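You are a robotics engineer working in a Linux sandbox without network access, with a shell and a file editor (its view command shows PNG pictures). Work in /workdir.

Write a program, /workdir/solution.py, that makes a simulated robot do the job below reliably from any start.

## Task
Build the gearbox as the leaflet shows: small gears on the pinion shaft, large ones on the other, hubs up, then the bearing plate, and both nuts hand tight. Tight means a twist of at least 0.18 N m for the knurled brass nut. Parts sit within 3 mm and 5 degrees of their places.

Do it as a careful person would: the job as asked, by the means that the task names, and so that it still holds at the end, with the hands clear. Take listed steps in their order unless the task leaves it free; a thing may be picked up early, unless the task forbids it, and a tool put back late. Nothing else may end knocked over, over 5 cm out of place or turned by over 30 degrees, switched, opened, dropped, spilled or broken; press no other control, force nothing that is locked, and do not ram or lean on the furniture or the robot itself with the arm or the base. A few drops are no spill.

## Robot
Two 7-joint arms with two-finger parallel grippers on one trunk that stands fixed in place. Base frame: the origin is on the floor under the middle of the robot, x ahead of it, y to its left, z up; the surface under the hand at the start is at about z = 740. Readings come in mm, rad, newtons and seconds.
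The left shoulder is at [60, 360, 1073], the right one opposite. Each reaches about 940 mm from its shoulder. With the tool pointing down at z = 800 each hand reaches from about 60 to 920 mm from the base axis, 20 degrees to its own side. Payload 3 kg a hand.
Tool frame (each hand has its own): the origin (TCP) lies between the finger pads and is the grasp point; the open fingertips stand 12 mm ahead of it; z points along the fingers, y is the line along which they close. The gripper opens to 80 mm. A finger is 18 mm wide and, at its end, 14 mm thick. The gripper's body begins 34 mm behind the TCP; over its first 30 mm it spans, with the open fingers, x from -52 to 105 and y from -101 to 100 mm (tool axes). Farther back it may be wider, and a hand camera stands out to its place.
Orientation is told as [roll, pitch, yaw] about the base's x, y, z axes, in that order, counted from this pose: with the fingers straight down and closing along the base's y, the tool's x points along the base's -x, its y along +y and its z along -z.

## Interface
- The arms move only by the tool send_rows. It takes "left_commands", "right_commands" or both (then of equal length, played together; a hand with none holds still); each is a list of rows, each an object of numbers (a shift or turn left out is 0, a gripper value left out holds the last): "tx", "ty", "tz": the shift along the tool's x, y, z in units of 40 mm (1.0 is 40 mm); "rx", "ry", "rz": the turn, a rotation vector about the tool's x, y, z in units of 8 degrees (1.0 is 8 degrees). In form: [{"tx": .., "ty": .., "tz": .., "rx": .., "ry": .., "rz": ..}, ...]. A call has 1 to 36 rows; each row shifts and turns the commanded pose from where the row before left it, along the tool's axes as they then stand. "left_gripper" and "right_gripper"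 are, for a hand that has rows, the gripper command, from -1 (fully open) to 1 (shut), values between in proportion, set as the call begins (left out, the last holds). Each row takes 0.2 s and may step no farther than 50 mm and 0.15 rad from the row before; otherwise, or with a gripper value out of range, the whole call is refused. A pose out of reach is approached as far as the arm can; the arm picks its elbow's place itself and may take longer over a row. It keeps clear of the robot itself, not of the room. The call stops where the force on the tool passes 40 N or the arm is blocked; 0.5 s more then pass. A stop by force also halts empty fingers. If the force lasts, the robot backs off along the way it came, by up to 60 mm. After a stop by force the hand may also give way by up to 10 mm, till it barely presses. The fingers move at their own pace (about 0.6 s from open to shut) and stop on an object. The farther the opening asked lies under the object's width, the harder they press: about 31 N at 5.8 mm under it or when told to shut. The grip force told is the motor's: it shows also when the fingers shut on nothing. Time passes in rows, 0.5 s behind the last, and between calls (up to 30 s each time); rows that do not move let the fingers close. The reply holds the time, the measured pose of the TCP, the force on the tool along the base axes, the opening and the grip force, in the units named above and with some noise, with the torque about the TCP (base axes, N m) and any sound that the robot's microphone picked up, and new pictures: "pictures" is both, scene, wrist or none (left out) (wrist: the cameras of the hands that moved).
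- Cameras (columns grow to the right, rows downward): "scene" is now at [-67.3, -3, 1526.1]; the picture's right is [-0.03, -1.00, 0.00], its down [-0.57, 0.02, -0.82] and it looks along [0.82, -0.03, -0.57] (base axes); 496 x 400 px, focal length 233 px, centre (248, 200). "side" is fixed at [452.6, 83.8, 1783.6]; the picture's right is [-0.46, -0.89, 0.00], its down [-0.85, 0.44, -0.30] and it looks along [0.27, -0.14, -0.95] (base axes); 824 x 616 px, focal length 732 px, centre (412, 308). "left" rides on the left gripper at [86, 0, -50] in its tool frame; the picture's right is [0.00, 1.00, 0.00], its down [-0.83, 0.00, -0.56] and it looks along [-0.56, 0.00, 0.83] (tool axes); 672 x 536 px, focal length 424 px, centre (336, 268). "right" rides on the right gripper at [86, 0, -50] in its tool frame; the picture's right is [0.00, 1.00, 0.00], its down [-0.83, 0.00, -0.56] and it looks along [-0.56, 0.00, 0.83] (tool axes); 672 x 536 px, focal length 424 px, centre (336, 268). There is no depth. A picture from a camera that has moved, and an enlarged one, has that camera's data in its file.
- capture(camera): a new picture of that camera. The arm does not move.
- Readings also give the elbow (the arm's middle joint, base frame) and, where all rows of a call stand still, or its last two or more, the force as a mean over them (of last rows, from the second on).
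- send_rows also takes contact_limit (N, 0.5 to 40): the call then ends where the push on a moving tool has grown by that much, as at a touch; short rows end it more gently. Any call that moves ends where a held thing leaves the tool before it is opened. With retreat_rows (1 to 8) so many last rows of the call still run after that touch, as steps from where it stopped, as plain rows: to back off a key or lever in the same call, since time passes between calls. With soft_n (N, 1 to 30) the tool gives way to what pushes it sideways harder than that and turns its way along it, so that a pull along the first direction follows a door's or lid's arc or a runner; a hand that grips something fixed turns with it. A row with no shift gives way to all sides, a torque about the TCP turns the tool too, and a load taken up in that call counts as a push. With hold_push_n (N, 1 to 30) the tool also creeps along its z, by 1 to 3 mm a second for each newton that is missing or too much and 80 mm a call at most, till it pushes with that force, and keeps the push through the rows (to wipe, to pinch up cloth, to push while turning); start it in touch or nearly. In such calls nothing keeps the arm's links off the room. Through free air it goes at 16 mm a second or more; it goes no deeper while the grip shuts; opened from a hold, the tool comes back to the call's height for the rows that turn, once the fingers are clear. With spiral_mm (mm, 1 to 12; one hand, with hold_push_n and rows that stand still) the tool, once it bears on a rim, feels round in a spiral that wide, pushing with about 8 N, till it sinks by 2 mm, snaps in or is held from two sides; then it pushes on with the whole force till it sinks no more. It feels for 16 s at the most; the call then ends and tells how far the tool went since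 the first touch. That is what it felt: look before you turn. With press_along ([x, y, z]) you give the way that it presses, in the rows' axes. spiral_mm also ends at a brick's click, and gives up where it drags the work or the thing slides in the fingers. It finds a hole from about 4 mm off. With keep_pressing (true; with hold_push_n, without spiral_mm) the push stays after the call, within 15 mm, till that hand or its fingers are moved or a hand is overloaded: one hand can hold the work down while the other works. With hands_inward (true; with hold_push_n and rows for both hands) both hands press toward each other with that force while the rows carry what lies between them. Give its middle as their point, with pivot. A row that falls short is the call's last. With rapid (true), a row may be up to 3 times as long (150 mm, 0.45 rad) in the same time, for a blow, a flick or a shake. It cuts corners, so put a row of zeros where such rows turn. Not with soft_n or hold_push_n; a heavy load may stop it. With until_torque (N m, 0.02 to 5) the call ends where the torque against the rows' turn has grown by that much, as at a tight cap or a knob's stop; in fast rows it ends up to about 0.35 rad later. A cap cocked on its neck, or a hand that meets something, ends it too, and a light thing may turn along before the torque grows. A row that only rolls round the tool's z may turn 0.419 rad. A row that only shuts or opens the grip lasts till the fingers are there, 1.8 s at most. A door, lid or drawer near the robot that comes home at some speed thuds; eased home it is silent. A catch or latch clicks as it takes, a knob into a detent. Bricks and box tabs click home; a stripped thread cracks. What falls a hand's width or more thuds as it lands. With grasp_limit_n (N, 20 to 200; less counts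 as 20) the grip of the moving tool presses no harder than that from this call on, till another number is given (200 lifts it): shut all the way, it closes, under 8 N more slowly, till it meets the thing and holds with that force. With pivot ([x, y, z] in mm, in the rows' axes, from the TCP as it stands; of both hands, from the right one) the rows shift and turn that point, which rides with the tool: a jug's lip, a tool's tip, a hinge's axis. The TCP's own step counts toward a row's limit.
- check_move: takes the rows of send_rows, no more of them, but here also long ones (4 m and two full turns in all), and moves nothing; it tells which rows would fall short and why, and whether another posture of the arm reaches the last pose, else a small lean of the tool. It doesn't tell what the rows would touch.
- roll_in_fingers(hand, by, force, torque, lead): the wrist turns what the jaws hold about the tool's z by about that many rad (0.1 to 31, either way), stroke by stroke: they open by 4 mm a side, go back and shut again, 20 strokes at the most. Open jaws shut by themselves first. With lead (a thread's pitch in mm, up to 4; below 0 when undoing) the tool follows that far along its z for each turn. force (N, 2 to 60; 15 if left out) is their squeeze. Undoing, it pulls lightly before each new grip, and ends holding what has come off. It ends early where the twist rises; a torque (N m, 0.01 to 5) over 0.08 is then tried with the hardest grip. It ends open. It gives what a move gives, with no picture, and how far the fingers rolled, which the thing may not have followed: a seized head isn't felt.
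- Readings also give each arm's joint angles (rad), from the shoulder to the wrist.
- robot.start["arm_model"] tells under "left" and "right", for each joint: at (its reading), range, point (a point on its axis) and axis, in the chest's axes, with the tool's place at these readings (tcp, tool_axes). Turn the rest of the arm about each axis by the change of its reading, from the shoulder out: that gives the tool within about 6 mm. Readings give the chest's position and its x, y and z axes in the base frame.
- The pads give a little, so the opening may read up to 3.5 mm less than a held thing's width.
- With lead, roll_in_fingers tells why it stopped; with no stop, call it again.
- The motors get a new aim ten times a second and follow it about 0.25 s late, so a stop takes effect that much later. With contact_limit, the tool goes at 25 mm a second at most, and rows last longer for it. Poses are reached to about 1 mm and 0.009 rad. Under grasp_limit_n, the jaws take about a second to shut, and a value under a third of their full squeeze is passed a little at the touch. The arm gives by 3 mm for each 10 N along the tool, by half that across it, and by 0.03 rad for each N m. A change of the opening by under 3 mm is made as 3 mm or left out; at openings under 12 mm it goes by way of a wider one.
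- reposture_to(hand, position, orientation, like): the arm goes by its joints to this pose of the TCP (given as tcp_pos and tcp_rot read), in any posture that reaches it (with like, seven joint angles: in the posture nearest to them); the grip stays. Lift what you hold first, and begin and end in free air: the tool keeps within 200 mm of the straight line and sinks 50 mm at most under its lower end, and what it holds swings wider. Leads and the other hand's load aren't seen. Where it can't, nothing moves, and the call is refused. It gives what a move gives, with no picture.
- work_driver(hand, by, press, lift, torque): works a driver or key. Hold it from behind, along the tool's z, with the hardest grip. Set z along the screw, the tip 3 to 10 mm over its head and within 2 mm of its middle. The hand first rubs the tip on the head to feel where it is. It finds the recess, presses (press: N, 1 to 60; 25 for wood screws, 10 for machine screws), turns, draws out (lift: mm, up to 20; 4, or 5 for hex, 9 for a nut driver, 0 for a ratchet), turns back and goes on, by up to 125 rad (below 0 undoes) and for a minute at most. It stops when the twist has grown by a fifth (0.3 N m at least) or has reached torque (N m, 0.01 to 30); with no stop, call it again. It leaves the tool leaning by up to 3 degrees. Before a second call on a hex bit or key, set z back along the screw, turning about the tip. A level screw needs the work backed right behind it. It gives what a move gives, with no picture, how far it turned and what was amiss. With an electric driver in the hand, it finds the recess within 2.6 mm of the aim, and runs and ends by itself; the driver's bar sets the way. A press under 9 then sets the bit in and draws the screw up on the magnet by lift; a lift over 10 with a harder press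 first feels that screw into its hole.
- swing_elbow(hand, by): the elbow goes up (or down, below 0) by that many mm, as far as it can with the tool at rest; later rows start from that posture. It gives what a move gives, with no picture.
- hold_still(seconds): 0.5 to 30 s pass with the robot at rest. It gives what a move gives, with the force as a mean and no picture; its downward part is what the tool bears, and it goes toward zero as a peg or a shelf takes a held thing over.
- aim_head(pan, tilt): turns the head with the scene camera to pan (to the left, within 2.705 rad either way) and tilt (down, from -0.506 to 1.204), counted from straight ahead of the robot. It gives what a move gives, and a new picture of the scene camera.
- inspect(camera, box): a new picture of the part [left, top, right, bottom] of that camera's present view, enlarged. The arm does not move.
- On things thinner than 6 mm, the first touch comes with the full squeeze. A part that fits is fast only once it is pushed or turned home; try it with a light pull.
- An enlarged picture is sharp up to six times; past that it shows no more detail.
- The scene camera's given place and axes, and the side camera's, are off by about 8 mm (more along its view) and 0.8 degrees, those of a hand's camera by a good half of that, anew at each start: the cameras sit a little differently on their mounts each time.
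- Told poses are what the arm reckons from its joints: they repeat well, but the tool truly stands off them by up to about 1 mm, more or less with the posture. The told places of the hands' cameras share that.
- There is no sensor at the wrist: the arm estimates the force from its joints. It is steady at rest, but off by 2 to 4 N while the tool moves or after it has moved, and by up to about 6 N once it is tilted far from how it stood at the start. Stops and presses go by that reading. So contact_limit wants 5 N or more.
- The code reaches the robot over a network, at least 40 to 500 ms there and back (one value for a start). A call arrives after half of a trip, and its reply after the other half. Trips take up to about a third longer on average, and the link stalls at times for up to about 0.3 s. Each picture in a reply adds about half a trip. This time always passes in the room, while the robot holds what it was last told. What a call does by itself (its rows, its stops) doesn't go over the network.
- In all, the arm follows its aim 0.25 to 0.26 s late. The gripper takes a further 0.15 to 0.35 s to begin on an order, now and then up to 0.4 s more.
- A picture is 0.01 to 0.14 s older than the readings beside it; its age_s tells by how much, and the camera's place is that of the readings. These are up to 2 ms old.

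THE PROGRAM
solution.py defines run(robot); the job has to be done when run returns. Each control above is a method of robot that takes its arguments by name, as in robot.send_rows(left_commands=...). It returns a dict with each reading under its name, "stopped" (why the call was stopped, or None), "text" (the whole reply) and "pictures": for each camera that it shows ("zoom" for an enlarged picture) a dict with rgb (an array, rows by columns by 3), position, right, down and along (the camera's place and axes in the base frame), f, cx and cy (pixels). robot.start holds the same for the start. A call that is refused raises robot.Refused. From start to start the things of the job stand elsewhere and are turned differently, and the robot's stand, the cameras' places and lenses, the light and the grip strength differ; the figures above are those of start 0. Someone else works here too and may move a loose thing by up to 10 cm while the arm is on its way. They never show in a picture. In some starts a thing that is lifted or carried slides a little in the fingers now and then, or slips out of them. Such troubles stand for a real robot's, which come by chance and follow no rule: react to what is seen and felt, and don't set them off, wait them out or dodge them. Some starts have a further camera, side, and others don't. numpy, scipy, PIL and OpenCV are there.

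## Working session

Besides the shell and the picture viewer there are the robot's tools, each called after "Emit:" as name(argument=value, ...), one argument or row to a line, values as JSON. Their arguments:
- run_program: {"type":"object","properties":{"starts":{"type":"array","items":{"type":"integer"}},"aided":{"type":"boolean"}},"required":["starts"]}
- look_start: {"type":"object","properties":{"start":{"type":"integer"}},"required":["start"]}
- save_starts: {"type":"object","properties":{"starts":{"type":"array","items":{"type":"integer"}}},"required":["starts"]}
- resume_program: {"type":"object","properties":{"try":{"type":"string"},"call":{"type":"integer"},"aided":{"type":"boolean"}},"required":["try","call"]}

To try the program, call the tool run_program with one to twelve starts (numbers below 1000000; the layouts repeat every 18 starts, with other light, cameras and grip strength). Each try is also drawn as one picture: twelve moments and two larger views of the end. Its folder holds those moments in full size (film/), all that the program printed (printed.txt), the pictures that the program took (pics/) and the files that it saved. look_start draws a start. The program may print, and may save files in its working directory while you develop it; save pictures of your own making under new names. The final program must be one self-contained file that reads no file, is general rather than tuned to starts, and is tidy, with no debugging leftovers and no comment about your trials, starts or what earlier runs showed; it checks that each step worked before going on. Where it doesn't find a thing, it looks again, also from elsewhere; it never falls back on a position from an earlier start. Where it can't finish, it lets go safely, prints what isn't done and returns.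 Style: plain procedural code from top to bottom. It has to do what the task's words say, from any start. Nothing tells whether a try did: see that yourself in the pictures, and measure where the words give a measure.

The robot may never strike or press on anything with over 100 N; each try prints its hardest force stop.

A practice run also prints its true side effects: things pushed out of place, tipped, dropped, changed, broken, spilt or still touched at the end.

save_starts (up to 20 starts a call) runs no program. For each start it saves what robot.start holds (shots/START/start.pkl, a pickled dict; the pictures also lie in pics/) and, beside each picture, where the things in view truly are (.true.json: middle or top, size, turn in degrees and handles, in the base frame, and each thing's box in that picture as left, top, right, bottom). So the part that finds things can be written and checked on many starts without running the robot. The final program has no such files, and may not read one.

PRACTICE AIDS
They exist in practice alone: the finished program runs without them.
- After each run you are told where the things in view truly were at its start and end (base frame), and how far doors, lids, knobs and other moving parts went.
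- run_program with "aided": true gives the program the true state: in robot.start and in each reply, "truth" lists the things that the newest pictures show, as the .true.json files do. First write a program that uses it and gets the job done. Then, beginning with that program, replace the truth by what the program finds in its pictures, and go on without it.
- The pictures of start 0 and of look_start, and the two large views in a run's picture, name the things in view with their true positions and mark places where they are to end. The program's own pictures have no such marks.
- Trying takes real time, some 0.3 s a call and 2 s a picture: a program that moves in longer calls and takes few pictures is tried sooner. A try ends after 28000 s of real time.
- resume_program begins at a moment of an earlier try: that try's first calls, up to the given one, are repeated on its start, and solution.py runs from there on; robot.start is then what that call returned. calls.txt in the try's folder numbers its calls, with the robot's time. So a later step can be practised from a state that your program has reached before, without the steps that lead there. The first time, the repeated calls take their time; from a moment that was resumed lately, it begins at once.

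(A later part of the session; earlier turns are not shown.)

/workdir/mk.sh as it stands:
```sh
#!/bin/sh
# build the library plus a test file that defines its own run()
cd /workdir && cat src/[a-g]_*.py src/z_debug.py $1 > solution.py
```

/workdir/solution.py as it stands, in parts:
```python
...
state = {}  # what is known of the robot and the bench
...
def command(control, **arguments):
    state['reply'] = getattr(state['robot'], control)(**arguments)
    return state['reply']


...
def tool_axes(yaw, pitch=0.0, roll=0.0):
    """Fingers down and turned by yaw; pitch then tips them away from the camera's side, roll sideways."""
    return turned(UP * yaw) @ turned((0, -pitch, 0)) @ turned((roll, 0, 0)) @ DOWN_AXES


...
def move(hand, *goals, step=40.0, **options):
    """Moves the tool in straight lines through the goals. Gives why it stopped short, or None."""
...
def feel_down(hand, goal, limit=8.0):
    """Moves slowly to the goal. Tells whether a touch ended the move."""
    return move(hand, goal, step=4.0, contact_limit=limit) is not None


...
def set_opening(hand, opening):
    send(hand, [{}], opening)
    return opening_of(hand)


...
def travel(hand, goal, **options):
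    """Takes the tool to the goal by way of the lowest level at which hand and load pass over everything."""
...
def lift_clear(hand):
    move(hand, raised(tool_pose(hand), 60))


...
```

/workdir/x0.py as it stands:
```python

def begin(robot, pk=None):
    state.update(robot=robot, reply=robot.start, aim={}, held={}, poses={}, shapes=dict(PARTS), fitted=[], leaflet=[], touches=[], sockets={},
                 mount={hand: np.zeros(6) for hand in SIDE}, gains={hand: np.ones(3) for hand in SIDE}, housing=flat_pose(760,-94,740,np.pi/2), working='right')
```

Emit:
run_program(
  starts=[100,101,102,103,104,105,106,107,108,109],
)

```text
start 100: the program ran to its end; ended at 973 s after 340 calls; force stops 0; side effects: none; picture: runs/027_start100/film.png
truly, at the start (base frame, mm): pinion shaft middle [836.0, -325.0, 804.0], turned -89.0 degrees; splined shaft middle [838.0, -395.0, 809.0], turned -89.0 degrees; large red marked gear middle [608.0, -238.0, 749.0], turned -37.0 degrees; large yellow marked gear middle [728.0, 193.0, 749.0], turned -105.0 degrees; small yellow marked gear middle [579.0, -403.0, 749.0], turned 89.0 degrees; large green marked gear middle [773.0, -217.0, 749.0], turned -156.0 degrees; small green marked gear middle [627.0, 219.0, 749.0], turned 133.0 degrees; large blue marked gear middle [705.0, -372.0, 749.0], turned -160.0 degrees; small blue marked gear middle [652.0, 300.0, 749.0], turned 164.0 degrees; bearing plate middle [649.0, -64.0, 746.0], turned -93.0 degrees; knurled brass nut middle [554.0, -9.0, 747.0], turned 10.0 degrees; knurled brass nut middle [870.0, 242.0, 747.0], turned 36.0 degrees
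truly, at the end (base frame, mm): pinion shaft middle [760.0, -46.0, 827.0], turned -86.0 degrees; splined shaft middle [760.0, -94.0, 832.0], turned -93.0 degrees; large red marked gear middle [760.0, -94.0, 800.0], turned 1.0 degrees; large yellow marked gear middle [760.0, -94.0, 818.0], turned -43.0 degrees; small yellow marked gear middle [760.0, -46.0, 818.0], turned 120.0 degrees; large green marked gear middle [760.0, -94.0, 836.0], turned -134.0 degrees; small green marked gear middle [760.0, -46.0, 836.0], turned 179.0 degrees; large blue marked gear middle [760.0, -94.0, 854.0], turned -111.0 degrees; small blue marked gear middle [760.0, -46.0, 854.0], turned -157.0 degrees; bearing plate middle [760.0, -75.0, 870.0], turned -90.0 degrees; knurled brass nut middle [760.0, -148.0, 881.0], turned 35.0 degrees; knurled brass nut middle [760.0, -2.0, 881.0], turned 88.0 degrees; shaft block middle [837.0, -360.0, 752.0], turned -89.0 degrees

start 101: the program ran to its end; ended at 942 s after 315 calls; force stops 0; side effects: none; picture: runs/027_start101/film.png
truly, at the start (base frame, mm): pinion shaft middle [849.0, -276.0, 804.0], turned -90.0 degrees; splined shaft middle [849.0, -346.0, 809.0], turned -90.0 degrees; large red marked gear middle [617.0, -253.0, 749.0], turned -100.0 degrees; large yellow marked gear middle [722.0, 174.0, 749.0], turned -132.0 degrees; small yellow marked gear middle [621.0, -345.0, 749.0], turned 95.0 degrees; large green marked gear middle [737.0, -249.0, 749.0], turned -152.0 degrees; small green marked gear middle [598.0, 200.0, 749.0], turned 152.0 degrees; large blue marked gear middle [741.0, -362.0, 749.0], turned -165.0 degrees; small blue marked gear middle [662.0, 291.0, 749.0], turned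 -177.0 degrees; bearing plate middle [627.0, -106.0, 746.0], turned -115.0 degrees; knurled brass nut middle [621.0, 137.0, 747.0], turned 21.0 degrees; knurled brass nut middle [866.0, 121.0, 747.0], turned 30.0 degrees
truly, at the end (base frame, mm): pinion shaft middle [760.0, -46.0, 827.0], turned -89.0 degrees; splined shaft middle [760.0, -94.0, 832.0], turned -90.0 degrees; large red marked gear middle [760.0, -94.0, 800.0], turned -60.0 degrees; large yellow marked gear middle [760.0, -94.0, 818.0], turned -88.0 degrees; small yellow marked gear middle [760.0, -46.0, 818.0], turned 139.0 degrees; large green marked gear middle [760.0, -94.0, 836.0], turned -112.0 degrees; small green marked gear middle [760.0, -46.0, 836.0], turned -158.0 degrees; large blue marked gear middle [760.0, -94.0, 854.0], turned -117.0 degrees; small blue marked gear middle [760.0, -46.0, 854.0], turned -134.0 degrees; bearing plate middle [760.0, -75.0, 870.0], turned -90.0 degrees; knurled brass nut middle [760.0, -148.0, 881.0], turned 69.0 degrees; knurled brass nut middle [760.0, -2.0, 881.0], turned 81.0 degrees

start 102: the program ran to its end; ended at 1003 s after 316 calls; force stops 0; side effects: none; picture: runs/027_start102/film.png
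truly, at the start (base frame, mm): pinion shaft middle [844.0, -243.0, 804.0], turned -95.0 degrees; splined shaft middle [837.0, -313.0, 809.0], turned -95.0 degrees; large red marked gear middle [607.0, -278.0, 749.0], turned -68.0 degrees; large yellow marked gear middle [733.0, 302.0, 749.0], turned -121.0 degrees; small yellow marked gear middle [678.0, -425.0, 749.0], turned 99.0 degrees; large green marked gear middle [711.0, -206.0, 749.0], turned -151.0 degrees; small green marked gear middle [645.0, 173.0, 749.0], turned 149.0 degrees; large blue marked gear middle [745.0, -333.0, 749.0], turned 165.0 degrees; small blue marked gear middle [723.0, 188.0, 749.0], turned 177.0 degrees; bearing plate middle [626.0, -37.0, 746.0], turned -103.0 degrees; knurled brass nut middle [552.0, 4.0, 747.0], turned 7.0 degrees; knurled brass nut middle [806.0, 196.0, 747.0], turned 10.0 degrees; shaft block middle [840.0, -278.0, 752.0], turned -95.0 degrees
truly, at the end (base frame, mm): pinion shaft middle [760.0, -46.0, 827.0], turned -90.0 degrees; splined shaft middle [760.0, -94.0, 832.0], turned -108.0 degrees; large red marked gear middle [760.0, -94.0, 800.0], turned -29.0 degrees; large yellow marked gear middle [760.0, -94.0, 818.0], turned -73.0 degrees; small yellow marked gear middle [760.0, -46.0, 818.0], turned 156.0 degrees; large green marked gear middle [760.0, -94.0, 836.0], turned -112.0 degrees; small green marked gear middle [760.0, -46.0, 836.0], turned -177.0 degrees; large blue marked gear middle [760.0, -94.0, 854.0], turned -160.0 degrees; small blue marked gear middle [760.0, -46.0, 854.0], turned -112.0 degrees; bearing plate middle [760.0, -75.0, 870.0], turned -90.0 degrees; knurled brass nut middle [760.0, -148.0, 881.0], turned 29.0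 degrees; knurled brass nut middle [760.0, -2.0, 881.0], turned 58.0 degrees

start 103: the program ran to its end; ended at 880 s after 312 calls; force stops 0; side effects: none; picture: runs/027_start103/film.png
truly, at the start (base frame, mm): pinion shaft middle [853.0, -258.0, 804.0], turned -105.0 degrees; splined shaft middle [835.0, -326.0, 809.0], turned -105.0 degrees; large red marked gear middle [608.0, -251.0, 749.0], turned -76.0 degrees; large yellow marked gear middle [722.0, 210.0, 749.0], turned -132.0 degrees; small yellow marked gear middle [616.0, -358.0, 749.0], turned 68.0 degrees; large green marked gear middle [717.0, -218.0, 749.0], turned -154.0 degrees; small green marked gear middle [579.0, 201.0, 749.0], turned 121.0 degrees; large blue marked gear middle [703.0, -391.0, 749.0], turned -173.0 degrees; small blue marked gear middle [735.0, 332.0, 749.0], turned 128.0 degrees; bearing plate middle [630.0, -76.0, 746.0], turned -81.0 degrees; knurled brass nut middle [606.0, 131.0, 747.0], turned 20.0 degrees; knurled brass nut middle [829.0, 134.0, 747.0], turned 15.0 degrees; shaft block middle [844.0, -292.0, 752.0], turned -105.0 degrees
truly, at the end (base frame, mm): pinion shaft middle [760.0, -46.0, 827.0], turned -112.0 degrees; splined shaft middle [760.0, -94.0, 832.0], turned -104.0 degrees; large red marked gear middle [760.0, -94.0, 800.0], turned -20.0 degrees; large yellow marked gear middle [760.0, -94.0, 818.0], turned -95.0 degrees; small yellow marked gear middle [760.0, -45.0, 818.0], turned 109.0 degrees; large green marked gear middle [760.0, -94.0, 836.0], turned -112.0 degrees; small green marked gear middle [760.0, -46.0, 836.0], turned 167.0 degrees; large blue marked gear middle [760.0, -94.0, 854.0],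 turned -127.0 degrees; small blue marked gear middle [760.0, -46.0, 854.0], turned 172.0 degrees; bearing plate middle [760.0, -75.0, 870.0], turned -90.0 degrees; knurled brass nut middle [760.0, -148.0, 881.0], turned 58.0 degrees; knurled brass nut middle [760.0, -2.0, 881.0], turned 70.0 degrees

start 104: the program ran to its end; ended at 904 s after 315 calls; force stops 0; side effects: none; picture: runs/027_start104/film.png
truly, at the start (base frame, mm): pinion shaft middle [859.0, -258.0, 804.0], turned -110.0 degrees; splined shaft middle [836.0, -324.0, 809.0], turned -110.0 degrees; large red marked gear middle [607.0, -285.0, 749.0], turned -60.0 degrees; large yellow marked gear middle [718.0, 251.0, 749.0], turned -129.0 degrees; small yellow marked gear middle [587.0, -387.0, 749.0], turned 87.0 degrees; large green marked gear middle [729.0, -203.0, 749.0], turned -159.0 degrees; small green marked gear middle [613.0, 157.0, 749.0], turned 147.0 degrees; large blue marked gear middle [715.0, -390.0, 749.0], turned -145.0 degrees; small blue marked gear middle [605.0, 265.0, 749.0], turned 164.0 degrees; bearing plate middle [616.0, -59.0, 746.0], turned -56.0 degrees; knurled brass nut middle [631.0, 78.0, 747.0], turned 25.0 degrees; knurled brass nut middle [699.0, 144.0, 747.0], turned -35.0 degrees
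truly, at the end (base frame, mm): pinion shaft middle [760.0, -46.0, 827.0], turned -110.0 degrees; splined shaft middle [760.0, -94.0, 832.0], turned -111.0 degrees; large red marked gear middle [760.0, -94.0, 800.0], turned -21.0 degrees; large yellow marked gear middle [760.0, -94.0, 818.0], turned -84.0 degrees; small yellow marked gear middle [760.0, -46.0, 818.0], turned 134.0 degrees; large green marked gear middle [760.0, -94.0, 836.0], turned -168.0 degrees; small green marked gear middle [760.0, -46.0, 836.0], turned -152.0 degrees; large blue marked gear middle [760.0, -94.0, 854.0], turned -108.0 degrees; small blue marked gear middle [760.0, -46.0, 854.0], turned -157.0 degrees; bearing plate middle [760.0, -75.0, 870.0], turned -90.0 degrees; knurled brass nut middle [760.0, -148.0, 881.0], turned 92.0 degrees; knurled brass nut middle [760.0, -2.0, 881.0], turned 22.0 degrees

start 105: the program ran to its end; ended at 1154 s after 360 calls; force stops 0; side effects: none; picture: runs/027_start105/film.png
truly, at the start (base frame, mm): pinion shaft middle [877.0, -315.0, 804.0], turned -84.0 degrees; splined shaft middle [885.0, -384.0, 809.0], turned -84.0 degrees; large red marked gear middle [622.0, -233.0, 749.0], turned -51.0 degrees; large yellow marked gear middle [746.0, 201.0, 749.0], turned -83.0 degrees; small yellow marked gear middle [660.0, -364.0, 749.0], turned 65.0 degrees; large green marked gear middle [754.0, -245.0, 749.0], turned -170.0 degrees; small green marked gear middle [635.0, 204.0, 749.0], turned 150.0 degrees; large blue marked gear middle [753.0, -378.0, 749.0], turned -138.0 degrees; small blue marked gear middle [682.0, 319.0, 749.0], turned -173.0 degrees; bearing plate middle [629.0, -70.0, 746.0],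 turned -114.0 degrees; knurled brass nut middle [559.0, 71.0, 747.0], turned 4.0 degrees; knurled brass nut middle [839.0, 212.0, 747.0], turned 1.0 degrees
truly, at the end (base frame, mm): pinion shaft middle [760.0, -46.0, 827.0], turned -86.0 degrees; splined shaft middle [760.0, -94.0, 832.0], turned -82.0 degrees; large red marked gear middle [760.0, -94.0, 800.0], turned -9.0 degrees; large yellow marked gear middle [760.0, -94.0, 818.0], turned -23.0 degrees; small yellow marked gear middle [760.0, -46.0, 818.0], turned 103.0 degrees; large green marked gear middle [760.0, -94.0, 836.0], turned -128.0 degrees; small green marked gear middle [760.0, -46.0, 836.0], turned -154.0 degrees; large blue marked gear middle [760.0, -94.0, 854.0], turned -91.0 degrees; small blue marked gear middle [760.0, -46.0, 854.0], turned -130.0 degrees; bearing plate middle [760.0, -75.0, 870.0], turned -90.0 degrees; knurled brass nut middle [760.0, -148.0, 881.0], turned 24.0 degrees; knurled brass nut middle [760.0, -2.0, 881.0], turned 53.0 degrees

start 106: the program ran to its end; ended at 1140 s after 342 calls; force stops 0; side effects: none; picture: runs/027_start106/film.png
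truly, at the start (base frame, mm): pinion shaft middle [884.0, -173.0, 804.0], turned -87.0 degrees; splined shaft middle [888.0, -242.0, 809.0], turned -87.0 degrees; large red marked gear middle [595.0, -260.0, 749.0], turned -74.0 degrees; large yellow marked gear middle [719.0, 183.0, 749.0], turned -77.0 degrees; small yellow marked gear middle [639.0, -381.0, 749.0], turned 122.0 degrees; large green marked gear middle [727.0, -205.0, 749.0], turned -169.0 degrees; small green marked gear middle [634.0, 207.0, 749.0], turned 140.0 degrees; large blue marked gear middle [728.0, -340.0, 749.0], turned -153.0 degrees; small blue marked gear middle [721.0, 337.0, 749.0], turned 130.0 degrees; bearing plate middle [636.0, -53.0, 746.0], turned -121.0 degrees; knurled brass nut middle [615.0, 83.0, 747.0], turned -5.0 degrees; knurled brass nut middle [780.0, 267.0, 747.0], turned 0.0 degrees
truly, at the end (base frame, mm): pinion shaft middle [760.0, -46.0, 827.0], turned -96.0 degrees; splined shaft middle [760.0, -94.0, 832.0], turned -91.0 degrees; large red marked gear middle [760.0, -94.0, 800.0], turned -25.0 degrees; large yellow marked gear middle [760.0, -94.0, 818.0], turned -31.0 degrees; small yellow marked gear middle [760.0, -46.0, 818.0], turned 163.0 degrees; large green marked gear middle [760.0, -94.0, 836.0], turned -172.0 degrees; small green marked gear middle [760.0, -46.0, 836.0], turned -162.0 degrees; large blue marked gear middle [760.0, -94.0, 854.0], turned -113.0 degrees; small blue marked gear middle [760.0, -46.0, 854.0], turned 174.0 degrees; bearing plate middle [761.0, -75.0, 870.0], turned -90.0 degrees; knurled brass nut middle [760.0, -148.0, 881.0], turned 30.0 degrees; knurled brass nut middle [760.0, -2.0, 881.0], turned 52.0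 degrees

start 107: the program ran to its end; ended at 1026 s after 377 calls; force stops 0; side effects: none; picture: runs/027_start107/film.png
truly, at the start (base frame, mm): pinion shaft middle [848.0, -305.0, 804.0], turned -68.0 degrees; splined shaft middle [874.0, -370.0, 809.0], turned -68.0 degrees; large red marked gear middle [606.0, -283.0, 749.0], turned -66.0 degrees; large yellow marked gear middle [708.0, 169.0, 749.0], turned -109.0 degrees; small yellow marked gear middle [587.0, -373.0, 749.0], turned 90.0 degrees; large green marked gear middle [720.0, -243.0, 749.0], turned -142.0 degrees; small green marked gear middle [609.0, 223.0, 749.0], turned 137.0 degrees; large blue marked gear middle [739.0, -341.0, 749.0], turned -160.0 degrees; small blue marked gear middle [724.0, 274.0, 749.0], turned 171.0 degrees; bearing plate middle [616.0, -66.0, 746.0], turned -82.0 degrees; knurled brass nut middle [661.0, 81.0, 747.0], turned -18.0 degrees; knurled brass nut middle [844.0, 211.0, 747.0], turned -33.0 degrees
truly, at the end (base frame, mm): pinion shaft middle [760.0, -46.0, 827.0], turned -60.0 degrees; splined shaft middle [760.0, -94.0, 832.0], turned -65.0 degrees; large red marked gear middle [760.0, -94.0, 800.0], turned -18.0 degrees; large yellow marked gear middle [760.0, -94.0, 818.0], turned -56.0 degrees; small yellow marked gear middle [760.0, -46.0, 818.0], turned 146.0 degrees; large green marked gear middle [760.0, -94.0, 836.0], turned -95.0 degrees; small green marked gear middle [760.0, -46.0, 836.0], turned 177.0 degrees; large blue marked gear middle [760.0, -94.0, 854.0], turned -117.0 degrees; small blue marked gear middle [760.0, -46.0, 854.0], turned -131.0 degrees; bearing plate middle [760.0, -75.0, 870.0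], turned -90.0 degrees; knurled brass nut middle [760.0, -148.0, 881.0], turned 63.0 degrees; knurled brass nut middle [760.0, -2.0, 881.0], turned 21.0 degrees

start 108: the program ran to its end; ended at 1085 s after 320 calls; force stops 0; side effects: none; picture: runs/027_start108/film.png
truly, at the start (base frame, mm): pinion shaft middle [855.0, -272.0, 804.0], turned -106.0 degrees; splined shaft middle [836.0, -339.0, 809.0], turned -106.0 degrees; large red marked gear middle [610.0, -265.0, 749.0], turned -63.0 degrees; large yellow marked gear middle [729.0, 220.0, 749.0], turned -114.0 degrees; small yellow marked gear middle [588.0, -374.0, 749.0], turned 106.0 degrees; large green marked gear middle [729.0, -214.0, 749.0], turned -147.0 degrees; small green marked gear middle [599.0, 206.0, 749.0], turned 134.0 degrees; large blue marked gear middle [717.0, -313.0, 749.0], turned -157.0 degrees; small blue marked gear middle [602.0, 299.0, 749.0], turned 171.0 degrees; bearing plate middle [629.0, -44.0, 746.0], turned -85.0 degrees; knurled brass nut middle [606.0, 116.0, 747.0], turned -13.0 degrees; knurled brass nut middle [895.0, 175.0, 747.0], turned -5.0 degrees
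truly, at the end (base frame, mm): pinion shaft middle [760.0, -46.0, 827.0], turned -104.0 degrees; splined shaft middle [760.0, -94.0, 832.0], turned -107.0 degrees; large red marked gear middle [760.0, -94.0, 800.0], turned -24.0 degrees; large yellow marked gear middle [760.0, -94.0, 818.0], turned -70.0 degrees; small yellow marked gear middle [760.0, -46.0, 818.0], turned 166.0 degrees; large green marked gear middle [760.0, -94.0, 836.0], turned -121.0 degrees; small green marked gear middle [760.0, -46.0, 836.0], turned 174.0 degrees; large blue marked gear middle [760.0, -94.0, 854.0], turned -113.0 degrees; small blue marked gear middle [760.0, -46.0, 854.0], turned -156.0 degrees; bearing plate middle [760.0, -75.0, 870.0], turned -90.0 degrees; knurled brass nut middle [760.0, -148.0, 881.0], turned 21.0 degrees; knurled brass nut middle [760.0, -2.0, 881.0], turned 49.0 degrees

start 109: the program ran to its end; ended at 1089 s after 317 calls; force stops 0; side effects: none; picture: runs/027_start109/film.png
truly, at the start (base frame, mm): pinion shaft middle [887.0, -235.0, 804.0], turned -87.0 degrees; splined shaft middle [890.0, -305.0, 809.0], turned -87.0 degrees; large red marked gear middle [609.0, -213.0, 749.0], turned -58.0 degrees; large yellow marked gear middle [698.0, 169.0, 749.0], turned -106.0 degrees; small yellow marked gear middle [629.0, -318.0, 749.0], turned 63.0 degrees; large green marked gear middle [780.0, -245.0, 749.0], turned -171.0 degrees; small green marked gear middle [581.0, 186.0, 749.0], turned 140.0 degrees; large blue marked gear middle [786.0, -346.0, 749.0], turned -142.0 degrees; small blue marked gear middle [714.0, 327.0, 749.0], turned 152.0 degrees; bearing plate middle [644.0, -37.0, 746.0], turned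 -98.0 degrees; knurled brass nut middle [580.0, -33.0, 747.0], turned 10.0 degrees; knurled brass nut middle [773.0, 150.0, 747.0], turned 13.0 degrees; shaft block middle [888.0, -270.0, 752.0], turned -87.0 degrees
truly, at the end (base frame, mm): pinion shaft middle [760.0, -46.0, 827.0], turned -93.0 degrees; splined shaft middle [760.0, -94.0, 832.0], turned -82.0 degrees; large red marked gear middle [760.0, -94.0, 800.0], turned -16.0 degrees; large yellow marked gear middle [760.0, -94.0, 818.0], turned -61.0 degrees; small yellow marked gear middle [760.0, -46.0, 818.0], turned 112.0 degrees; large green marked gear middle [760.0, -94.0, 836.0], turned -141.0 degrees; small green marked gear middle [760.0, -46.0, 836.0], turned -170.0 degrees; large blue marked gear middle [760.0, -94.0, 854.0], turned -97.0 degrees; small blue marked gear middle [760.0, -46.0, 854.0], turned -157.0 degrees; bearing plate middle [760.0, -75.0, 870.0], turned -90.0 degrees; knurled brass nut middle [760.0, -148.0, 881.0], turned 30.0 degrees; knurled brass nut middle [760.0, -2.0, 881.0], turned 52.0 degrees
```

```bash
cd /workdir && cp solution.py best_027.py && rm -rf src_027 && cp -r src src_027 && tail -3 runs/020_start13/calls.txt && cat x0.py > x1.py && cat >> x1.py <<'EOF'
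def run(robot):
    begin(robot)
    h='right'
    def yaw(y): return [t['yaw'] for t in robot.capture(camera='right')['truth'] if 'brass' in t['name'] and abs(t['centre'][1]-y)<5]
    def tz(): return command('hold_still',seconds=2)['right_ft_torque'][2]
    for y,forces in ((-148,(60,)),(-2,(8,12,15,17,19,60))):
        travel(h,(np.array([760,y,930.]),tool_axes(np.pi/2)),opening=40)
        feel_down(h,(np.array([760,y,894.]),tool_axes(np.pi/2)))
        print('nut',y,yaw(y))
        for f in forces:
            r=command('roll_in_fingers',hand=h,by=0.6 if y<-100 else -0.4,force=f,**(dict(torque=0.28,lead=1.25) if y<-100 else {}))
            print(' squeeze',f,r['stopped'],r.get('fingers rolled'),yaw(y),r['right_finger_force'])
        if y<-100:
            # the same turn with open and with shut fingers: the difference is the nut's twist
            for k in range(3):
                out=[]
                for op in (40,0):
                    state['aim'][h]=None;move(h,(np.array([760,y,894.]),tool_axes(np.pi/2+0.3)),opening=40);move(h,(np.array([760,y,894.]),tool_axes(np.pi/2)))
                    set_opening(h,op);move(h,(np.array([760,y,894.]),tool_axes(np.pi/2-0.3)));out.append(tz());ff=state['reply']['right_finger_force'];set_opening(h,40)
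                print(' twist open/shut',out,'squeeze',ff,yaw(y))
        state['aim'][h]=None;lift_clear(h)
EOF
sh mk.sh x1.py
```

```text
328 923.7 s send_rows
329 924.8 s send_rows
330 928.2 s send_rows
```

Emit:
resume_program(
  try="020_start13",
  call=330,
  aided=true,
)

```text
start 13: the program ran to its end; ended at 1067 s after 61 calls; force stops 0; side effects: none; picture: runs/028_start13/film.png
truly, at the start (base frame, mm): pinion shaft middle [853.0, -258.0, 804.0], turned -105.0 degrees; splined shaft middle [835.0, -326.0, 809.0], turned -105.0 degrees; large red marked gear middle [608.0, -251.0, 749.0], turned -76.0 degrees; large yellow marked gear middle [722.0, 210.0, 749.0], turned -132.0 degrees; small yellow marked gear middle [616.0, -358.0, 749.0], turned 68.0 degrees; large green marked gear middle [717.0, -218.0, 749.0], turned -154.0 degrees; small green marked gear middle [579.0, 201.0, 749.0], turned 121.0 degrees; large blue marked gear middle [703.0, -391.0, 749.0], turned -173.0 degrees; small blue marked gear middle [735.0, 332.0, 749.0], turned 128.0 degrees; bearing plate middle [630.0, -76.0, 746.0], turned -81.0 degrees; knurled brass nut middle [606.0, 131.0, 747.0], turned 20.0 degrees; knurled brass nut middle [829.0, 134.0, 747.0], turned 15.0 degrees
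truly, at the end (base frame, mm): pinion shaft middle [760.0, -46.0, 827.0], turned -122.0 degrees; splined shaft middle [760.0, -94.0, 832.0], turned -100.0 degrees; large red marked gear middle [760.0, -94.0, 800.0], turned -17.0 degrees; large yellow marked gear middle [760.0, -94.0, 818.0], turned -95.0 degrees; small yellow marked gear middle [760.0, -46.0, 818.0], turned 110.0 degrees; large green marked gear middle [760.0, -94.0, 836.0], turned -110.0 degrees; small green marked gear middle [760.0, -46.0, 836.0], turned 163.0 degrees; large blue marked gear middle [760.0, -94.0, 854.0], turned -134.0 degrees; small blue marked gear middle [760.0, -46.0, 854.0], turned 169.0 degrees; bearing plate middle [760.0, -75.0, 870.0], turned -90.0 degrees; knurled brass nut middle [760.0, -148.0, 881.0], turned 59.0 degrees; knurled brass nut middle [760.0, -2.0, 882.0], turned -150.0 degrees; leaflet middle [983.0, 22.0, 873.0], turned -95.0 degrees; shaft block middle [844.0, -292.0, 752.0], turned -105.0 degrees
nut -148 [59.0]
 squeeze 60 None 0.593 [59.0] 0.0
 twist open/shut [0.09, -0.15] squeeze 20.3 [59.0]
 twist open/shut [-0.14, -0.02] squeeze 20.4 [59.0]
 twist open/shut [0.18, 0.16] squeeze 19.8 [59.0]
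nut -2 [72.0]
 squeeze 8 None -0.401 [96.0] 0.1
 squeeze 12 None -0.401 [119.0] 0.1
 squeeze 15 None -0.401 [142.0] 0.0
 squeeze 17 None -0.401 [165.0] 0.1
 squeeze 19 None -0.401 [-172.0] 0.1
 squeeze 60 None -0.401 [-150.0] 0.1
```

View /workdir/runs/027_start107/film.png

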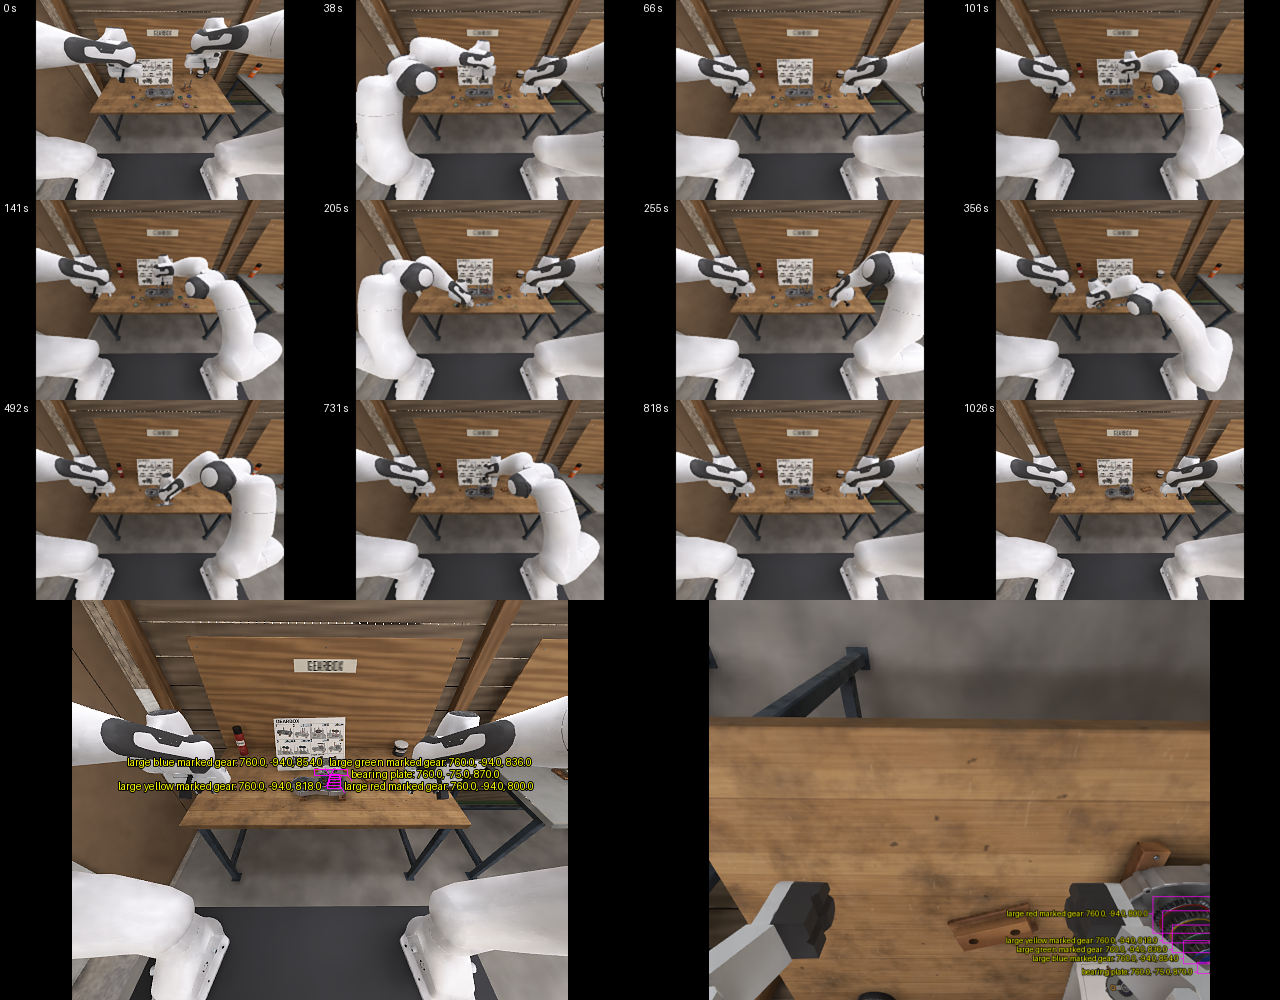

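```bash
cd /workdir && ls && diff -r src src_027 && echo same && cat clean.py && grep -n "def tighten" -A70 src/g_fit.py
```

```text
best_027.py
build.sh
cal.pkl
cal0.py
cal1.py
cal2.py
clean.py
d0.npy
ev.sh
geo.py
h18.py
holds.py
hv.py
lib0.py
lib1.py
list_truth.py
mk.sh
mont.py
off.py
pics
pk2png.py
prof0.py
prof1.py
prof2.py
rp.py
runs
shots
solution.py
src
src_014
src_019
src_027
start0
sub.py
t1.py
t10.py
t11.py
t12.py
t13.py
t14.py
t15.py
t16.py
t17.py
t18.py
t19.py
t2.py
t20.py
t21.py
t22.py
t23.py
t24.py
t3.py
t4.py
t5.py
t6.py
t7.py
t8.py
t9.py
x0.py
x1.py
x2.py
x3.py
same
# builds the final file: the sources without their debugging lines
import glob,ast,re
out=[]
for f in sorted(glob.glob('/workdir/src/[a-g]_*.py')):
    out+=[l for l in open(f).read().rstrip('\n').split('\n') if not re.match(r'\s*(log|keep)\(',l)]
s='\n'.join(out)+'\n'
ast.parse(s)
assert 'truth' not in s and 'keep(' not in s
open('/workdir/solution.py','w').write(s)
print(len(out),'lines; longest',max(map(len,out)))
62:def tighten(name, over):
63-    """Runs down a nut that stands this far over its seat. Tells whether it came tight."""
64-    torque = float(np.clip(PAD_GRIP * state['squeeze'], TIGHT + 0.01, 0.25))
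65-    for _ in range(6):
66-        tool = seat_of(name)[0] + (max(over, 0) + 20) * UP, tool_axes(housing_yaw())  # the tips clear the plate's bosses
67-        if gap(tool[0], tool_pose('right')[0]) > 6:
68-            travel('right', raised(tool, 25), opening=40)
69-        feel_down('right', tool)
70-        state['aim']['right'] = None
71-        reply = command('roll_in_fingers', hand='right', by=31, force=15, torque=torque, lead=THREAD_PITCH)
72-        log('  roll', torque, over, reply['stopped'], reply.get('fingers rolled'), tool_pose('right')[0], reply['stopped'] and truth_now('brass'))
73-        if reply['stopped']:
74-            break
75-        over -= reply['fingers rolled'] * THREAD_PITCH / (2 * np.pi)
76-        if over < -1.5:
77-            torque = max(torque - 0.02, TIGHT + 0.005)
78-    tight = 'torque asked for' in (reply['stopped'] or '')
79-    if tight:
80-        command('roll_in_fingers', hand='right', by=0.6, force=15, torque=0.28, lead=THREAD_PITCH)
81-        log('  last', state['reply']['stopped'], state['reply'].get('fingers rolled'), tool_pose('right')[0], truth_now('brass'))
82-    return tight
83-
84-
85-def touch_top(point):
86-    """Feels down onto a point with shut fingers. Gives how much higher the touch came."""
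87-    tool = point + 12 * UP, tool_axes(0.0)
88-    travel('right', raised(tool, 25), opening=0)
89-    feel_down('right', raised(tool, -8), 10.0)
90-    over = tool_pose('right')[0][2] - tool[0][2]
91-    move('right', raised(tool, 30))
92-    return over
93-
94-
95-def height_over_seat(name):
96-    """How far over its seat the part is, or None if it is not on that place."""
97-    part, seat = PARTS[name], seat_of(name)
98-    if part['kind'] == 'shaft':
99-        over = touch_top(placed(seat, (0, 0, part['height'])))
100-        log('  top', over)
101-        return over if over > -4 else None
102-    fits = []
103-    for offset, yaw in (((-45, 0, 205), 0.0), ((-40, -35, 225), 0.6), ((-40, 35, 225), -0.6)):
104-        view = look_from('right', seat[0] * (1, 1, 0) + TABLE * UP + offset, yaw, 0.1)
105-        for height in np.arange(0, entry_height(part) - seat[0][2] + 2, 3.0):
106-            pose, agree = fit([view], part, raised(seat, height), (0.5, 0.5, 2, 0.02, 0.02, 1e-5), spans=(1.5, 1.0))
107-            fits.append((agree, pose[0][2] - seat[0][2]))
108-        agree, over = max(fits)
109-        log('  seated', name, agree, over, truth_of(name))
110-        if agree > 0.45 and abs(over) < 2.5:
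111-            break
112-        keep(view, 'seated')
113-    return over if agree > 0.45 else None
114-
115-
116-def rock_shaft(x):
117-    """Turns a shaft to and fro by its top, so that the gears on it find their way down."""
118-    top = placed(state['housing'], (x, 0, shaft_top(x) - TABLE + 4))
119-    travel('right', (top + 30 * UP, tool_axes(housing_yaw())), opening=40)
120-    feel_down('right', (top, tool_axes(housing_yaw())))
121-    set_opening('right', 0)
122-    for turn in (-0.5, 0.4, 0.0):
123-        move('right', (top, tool_axes(housing_yaw() + turn)), until_torque=0.3)
124-    set_opening('right', 40)
125-
126-
127-def fit_part(name):
128-    """Tries to bring a part to its seat. Tells whether it sits there."""
129-    part, seat = PARTS[name], seat_of(name)
130-    fetch(name)
131-    if not thread_on(name):
132-        if 'right' in state['held']:
```

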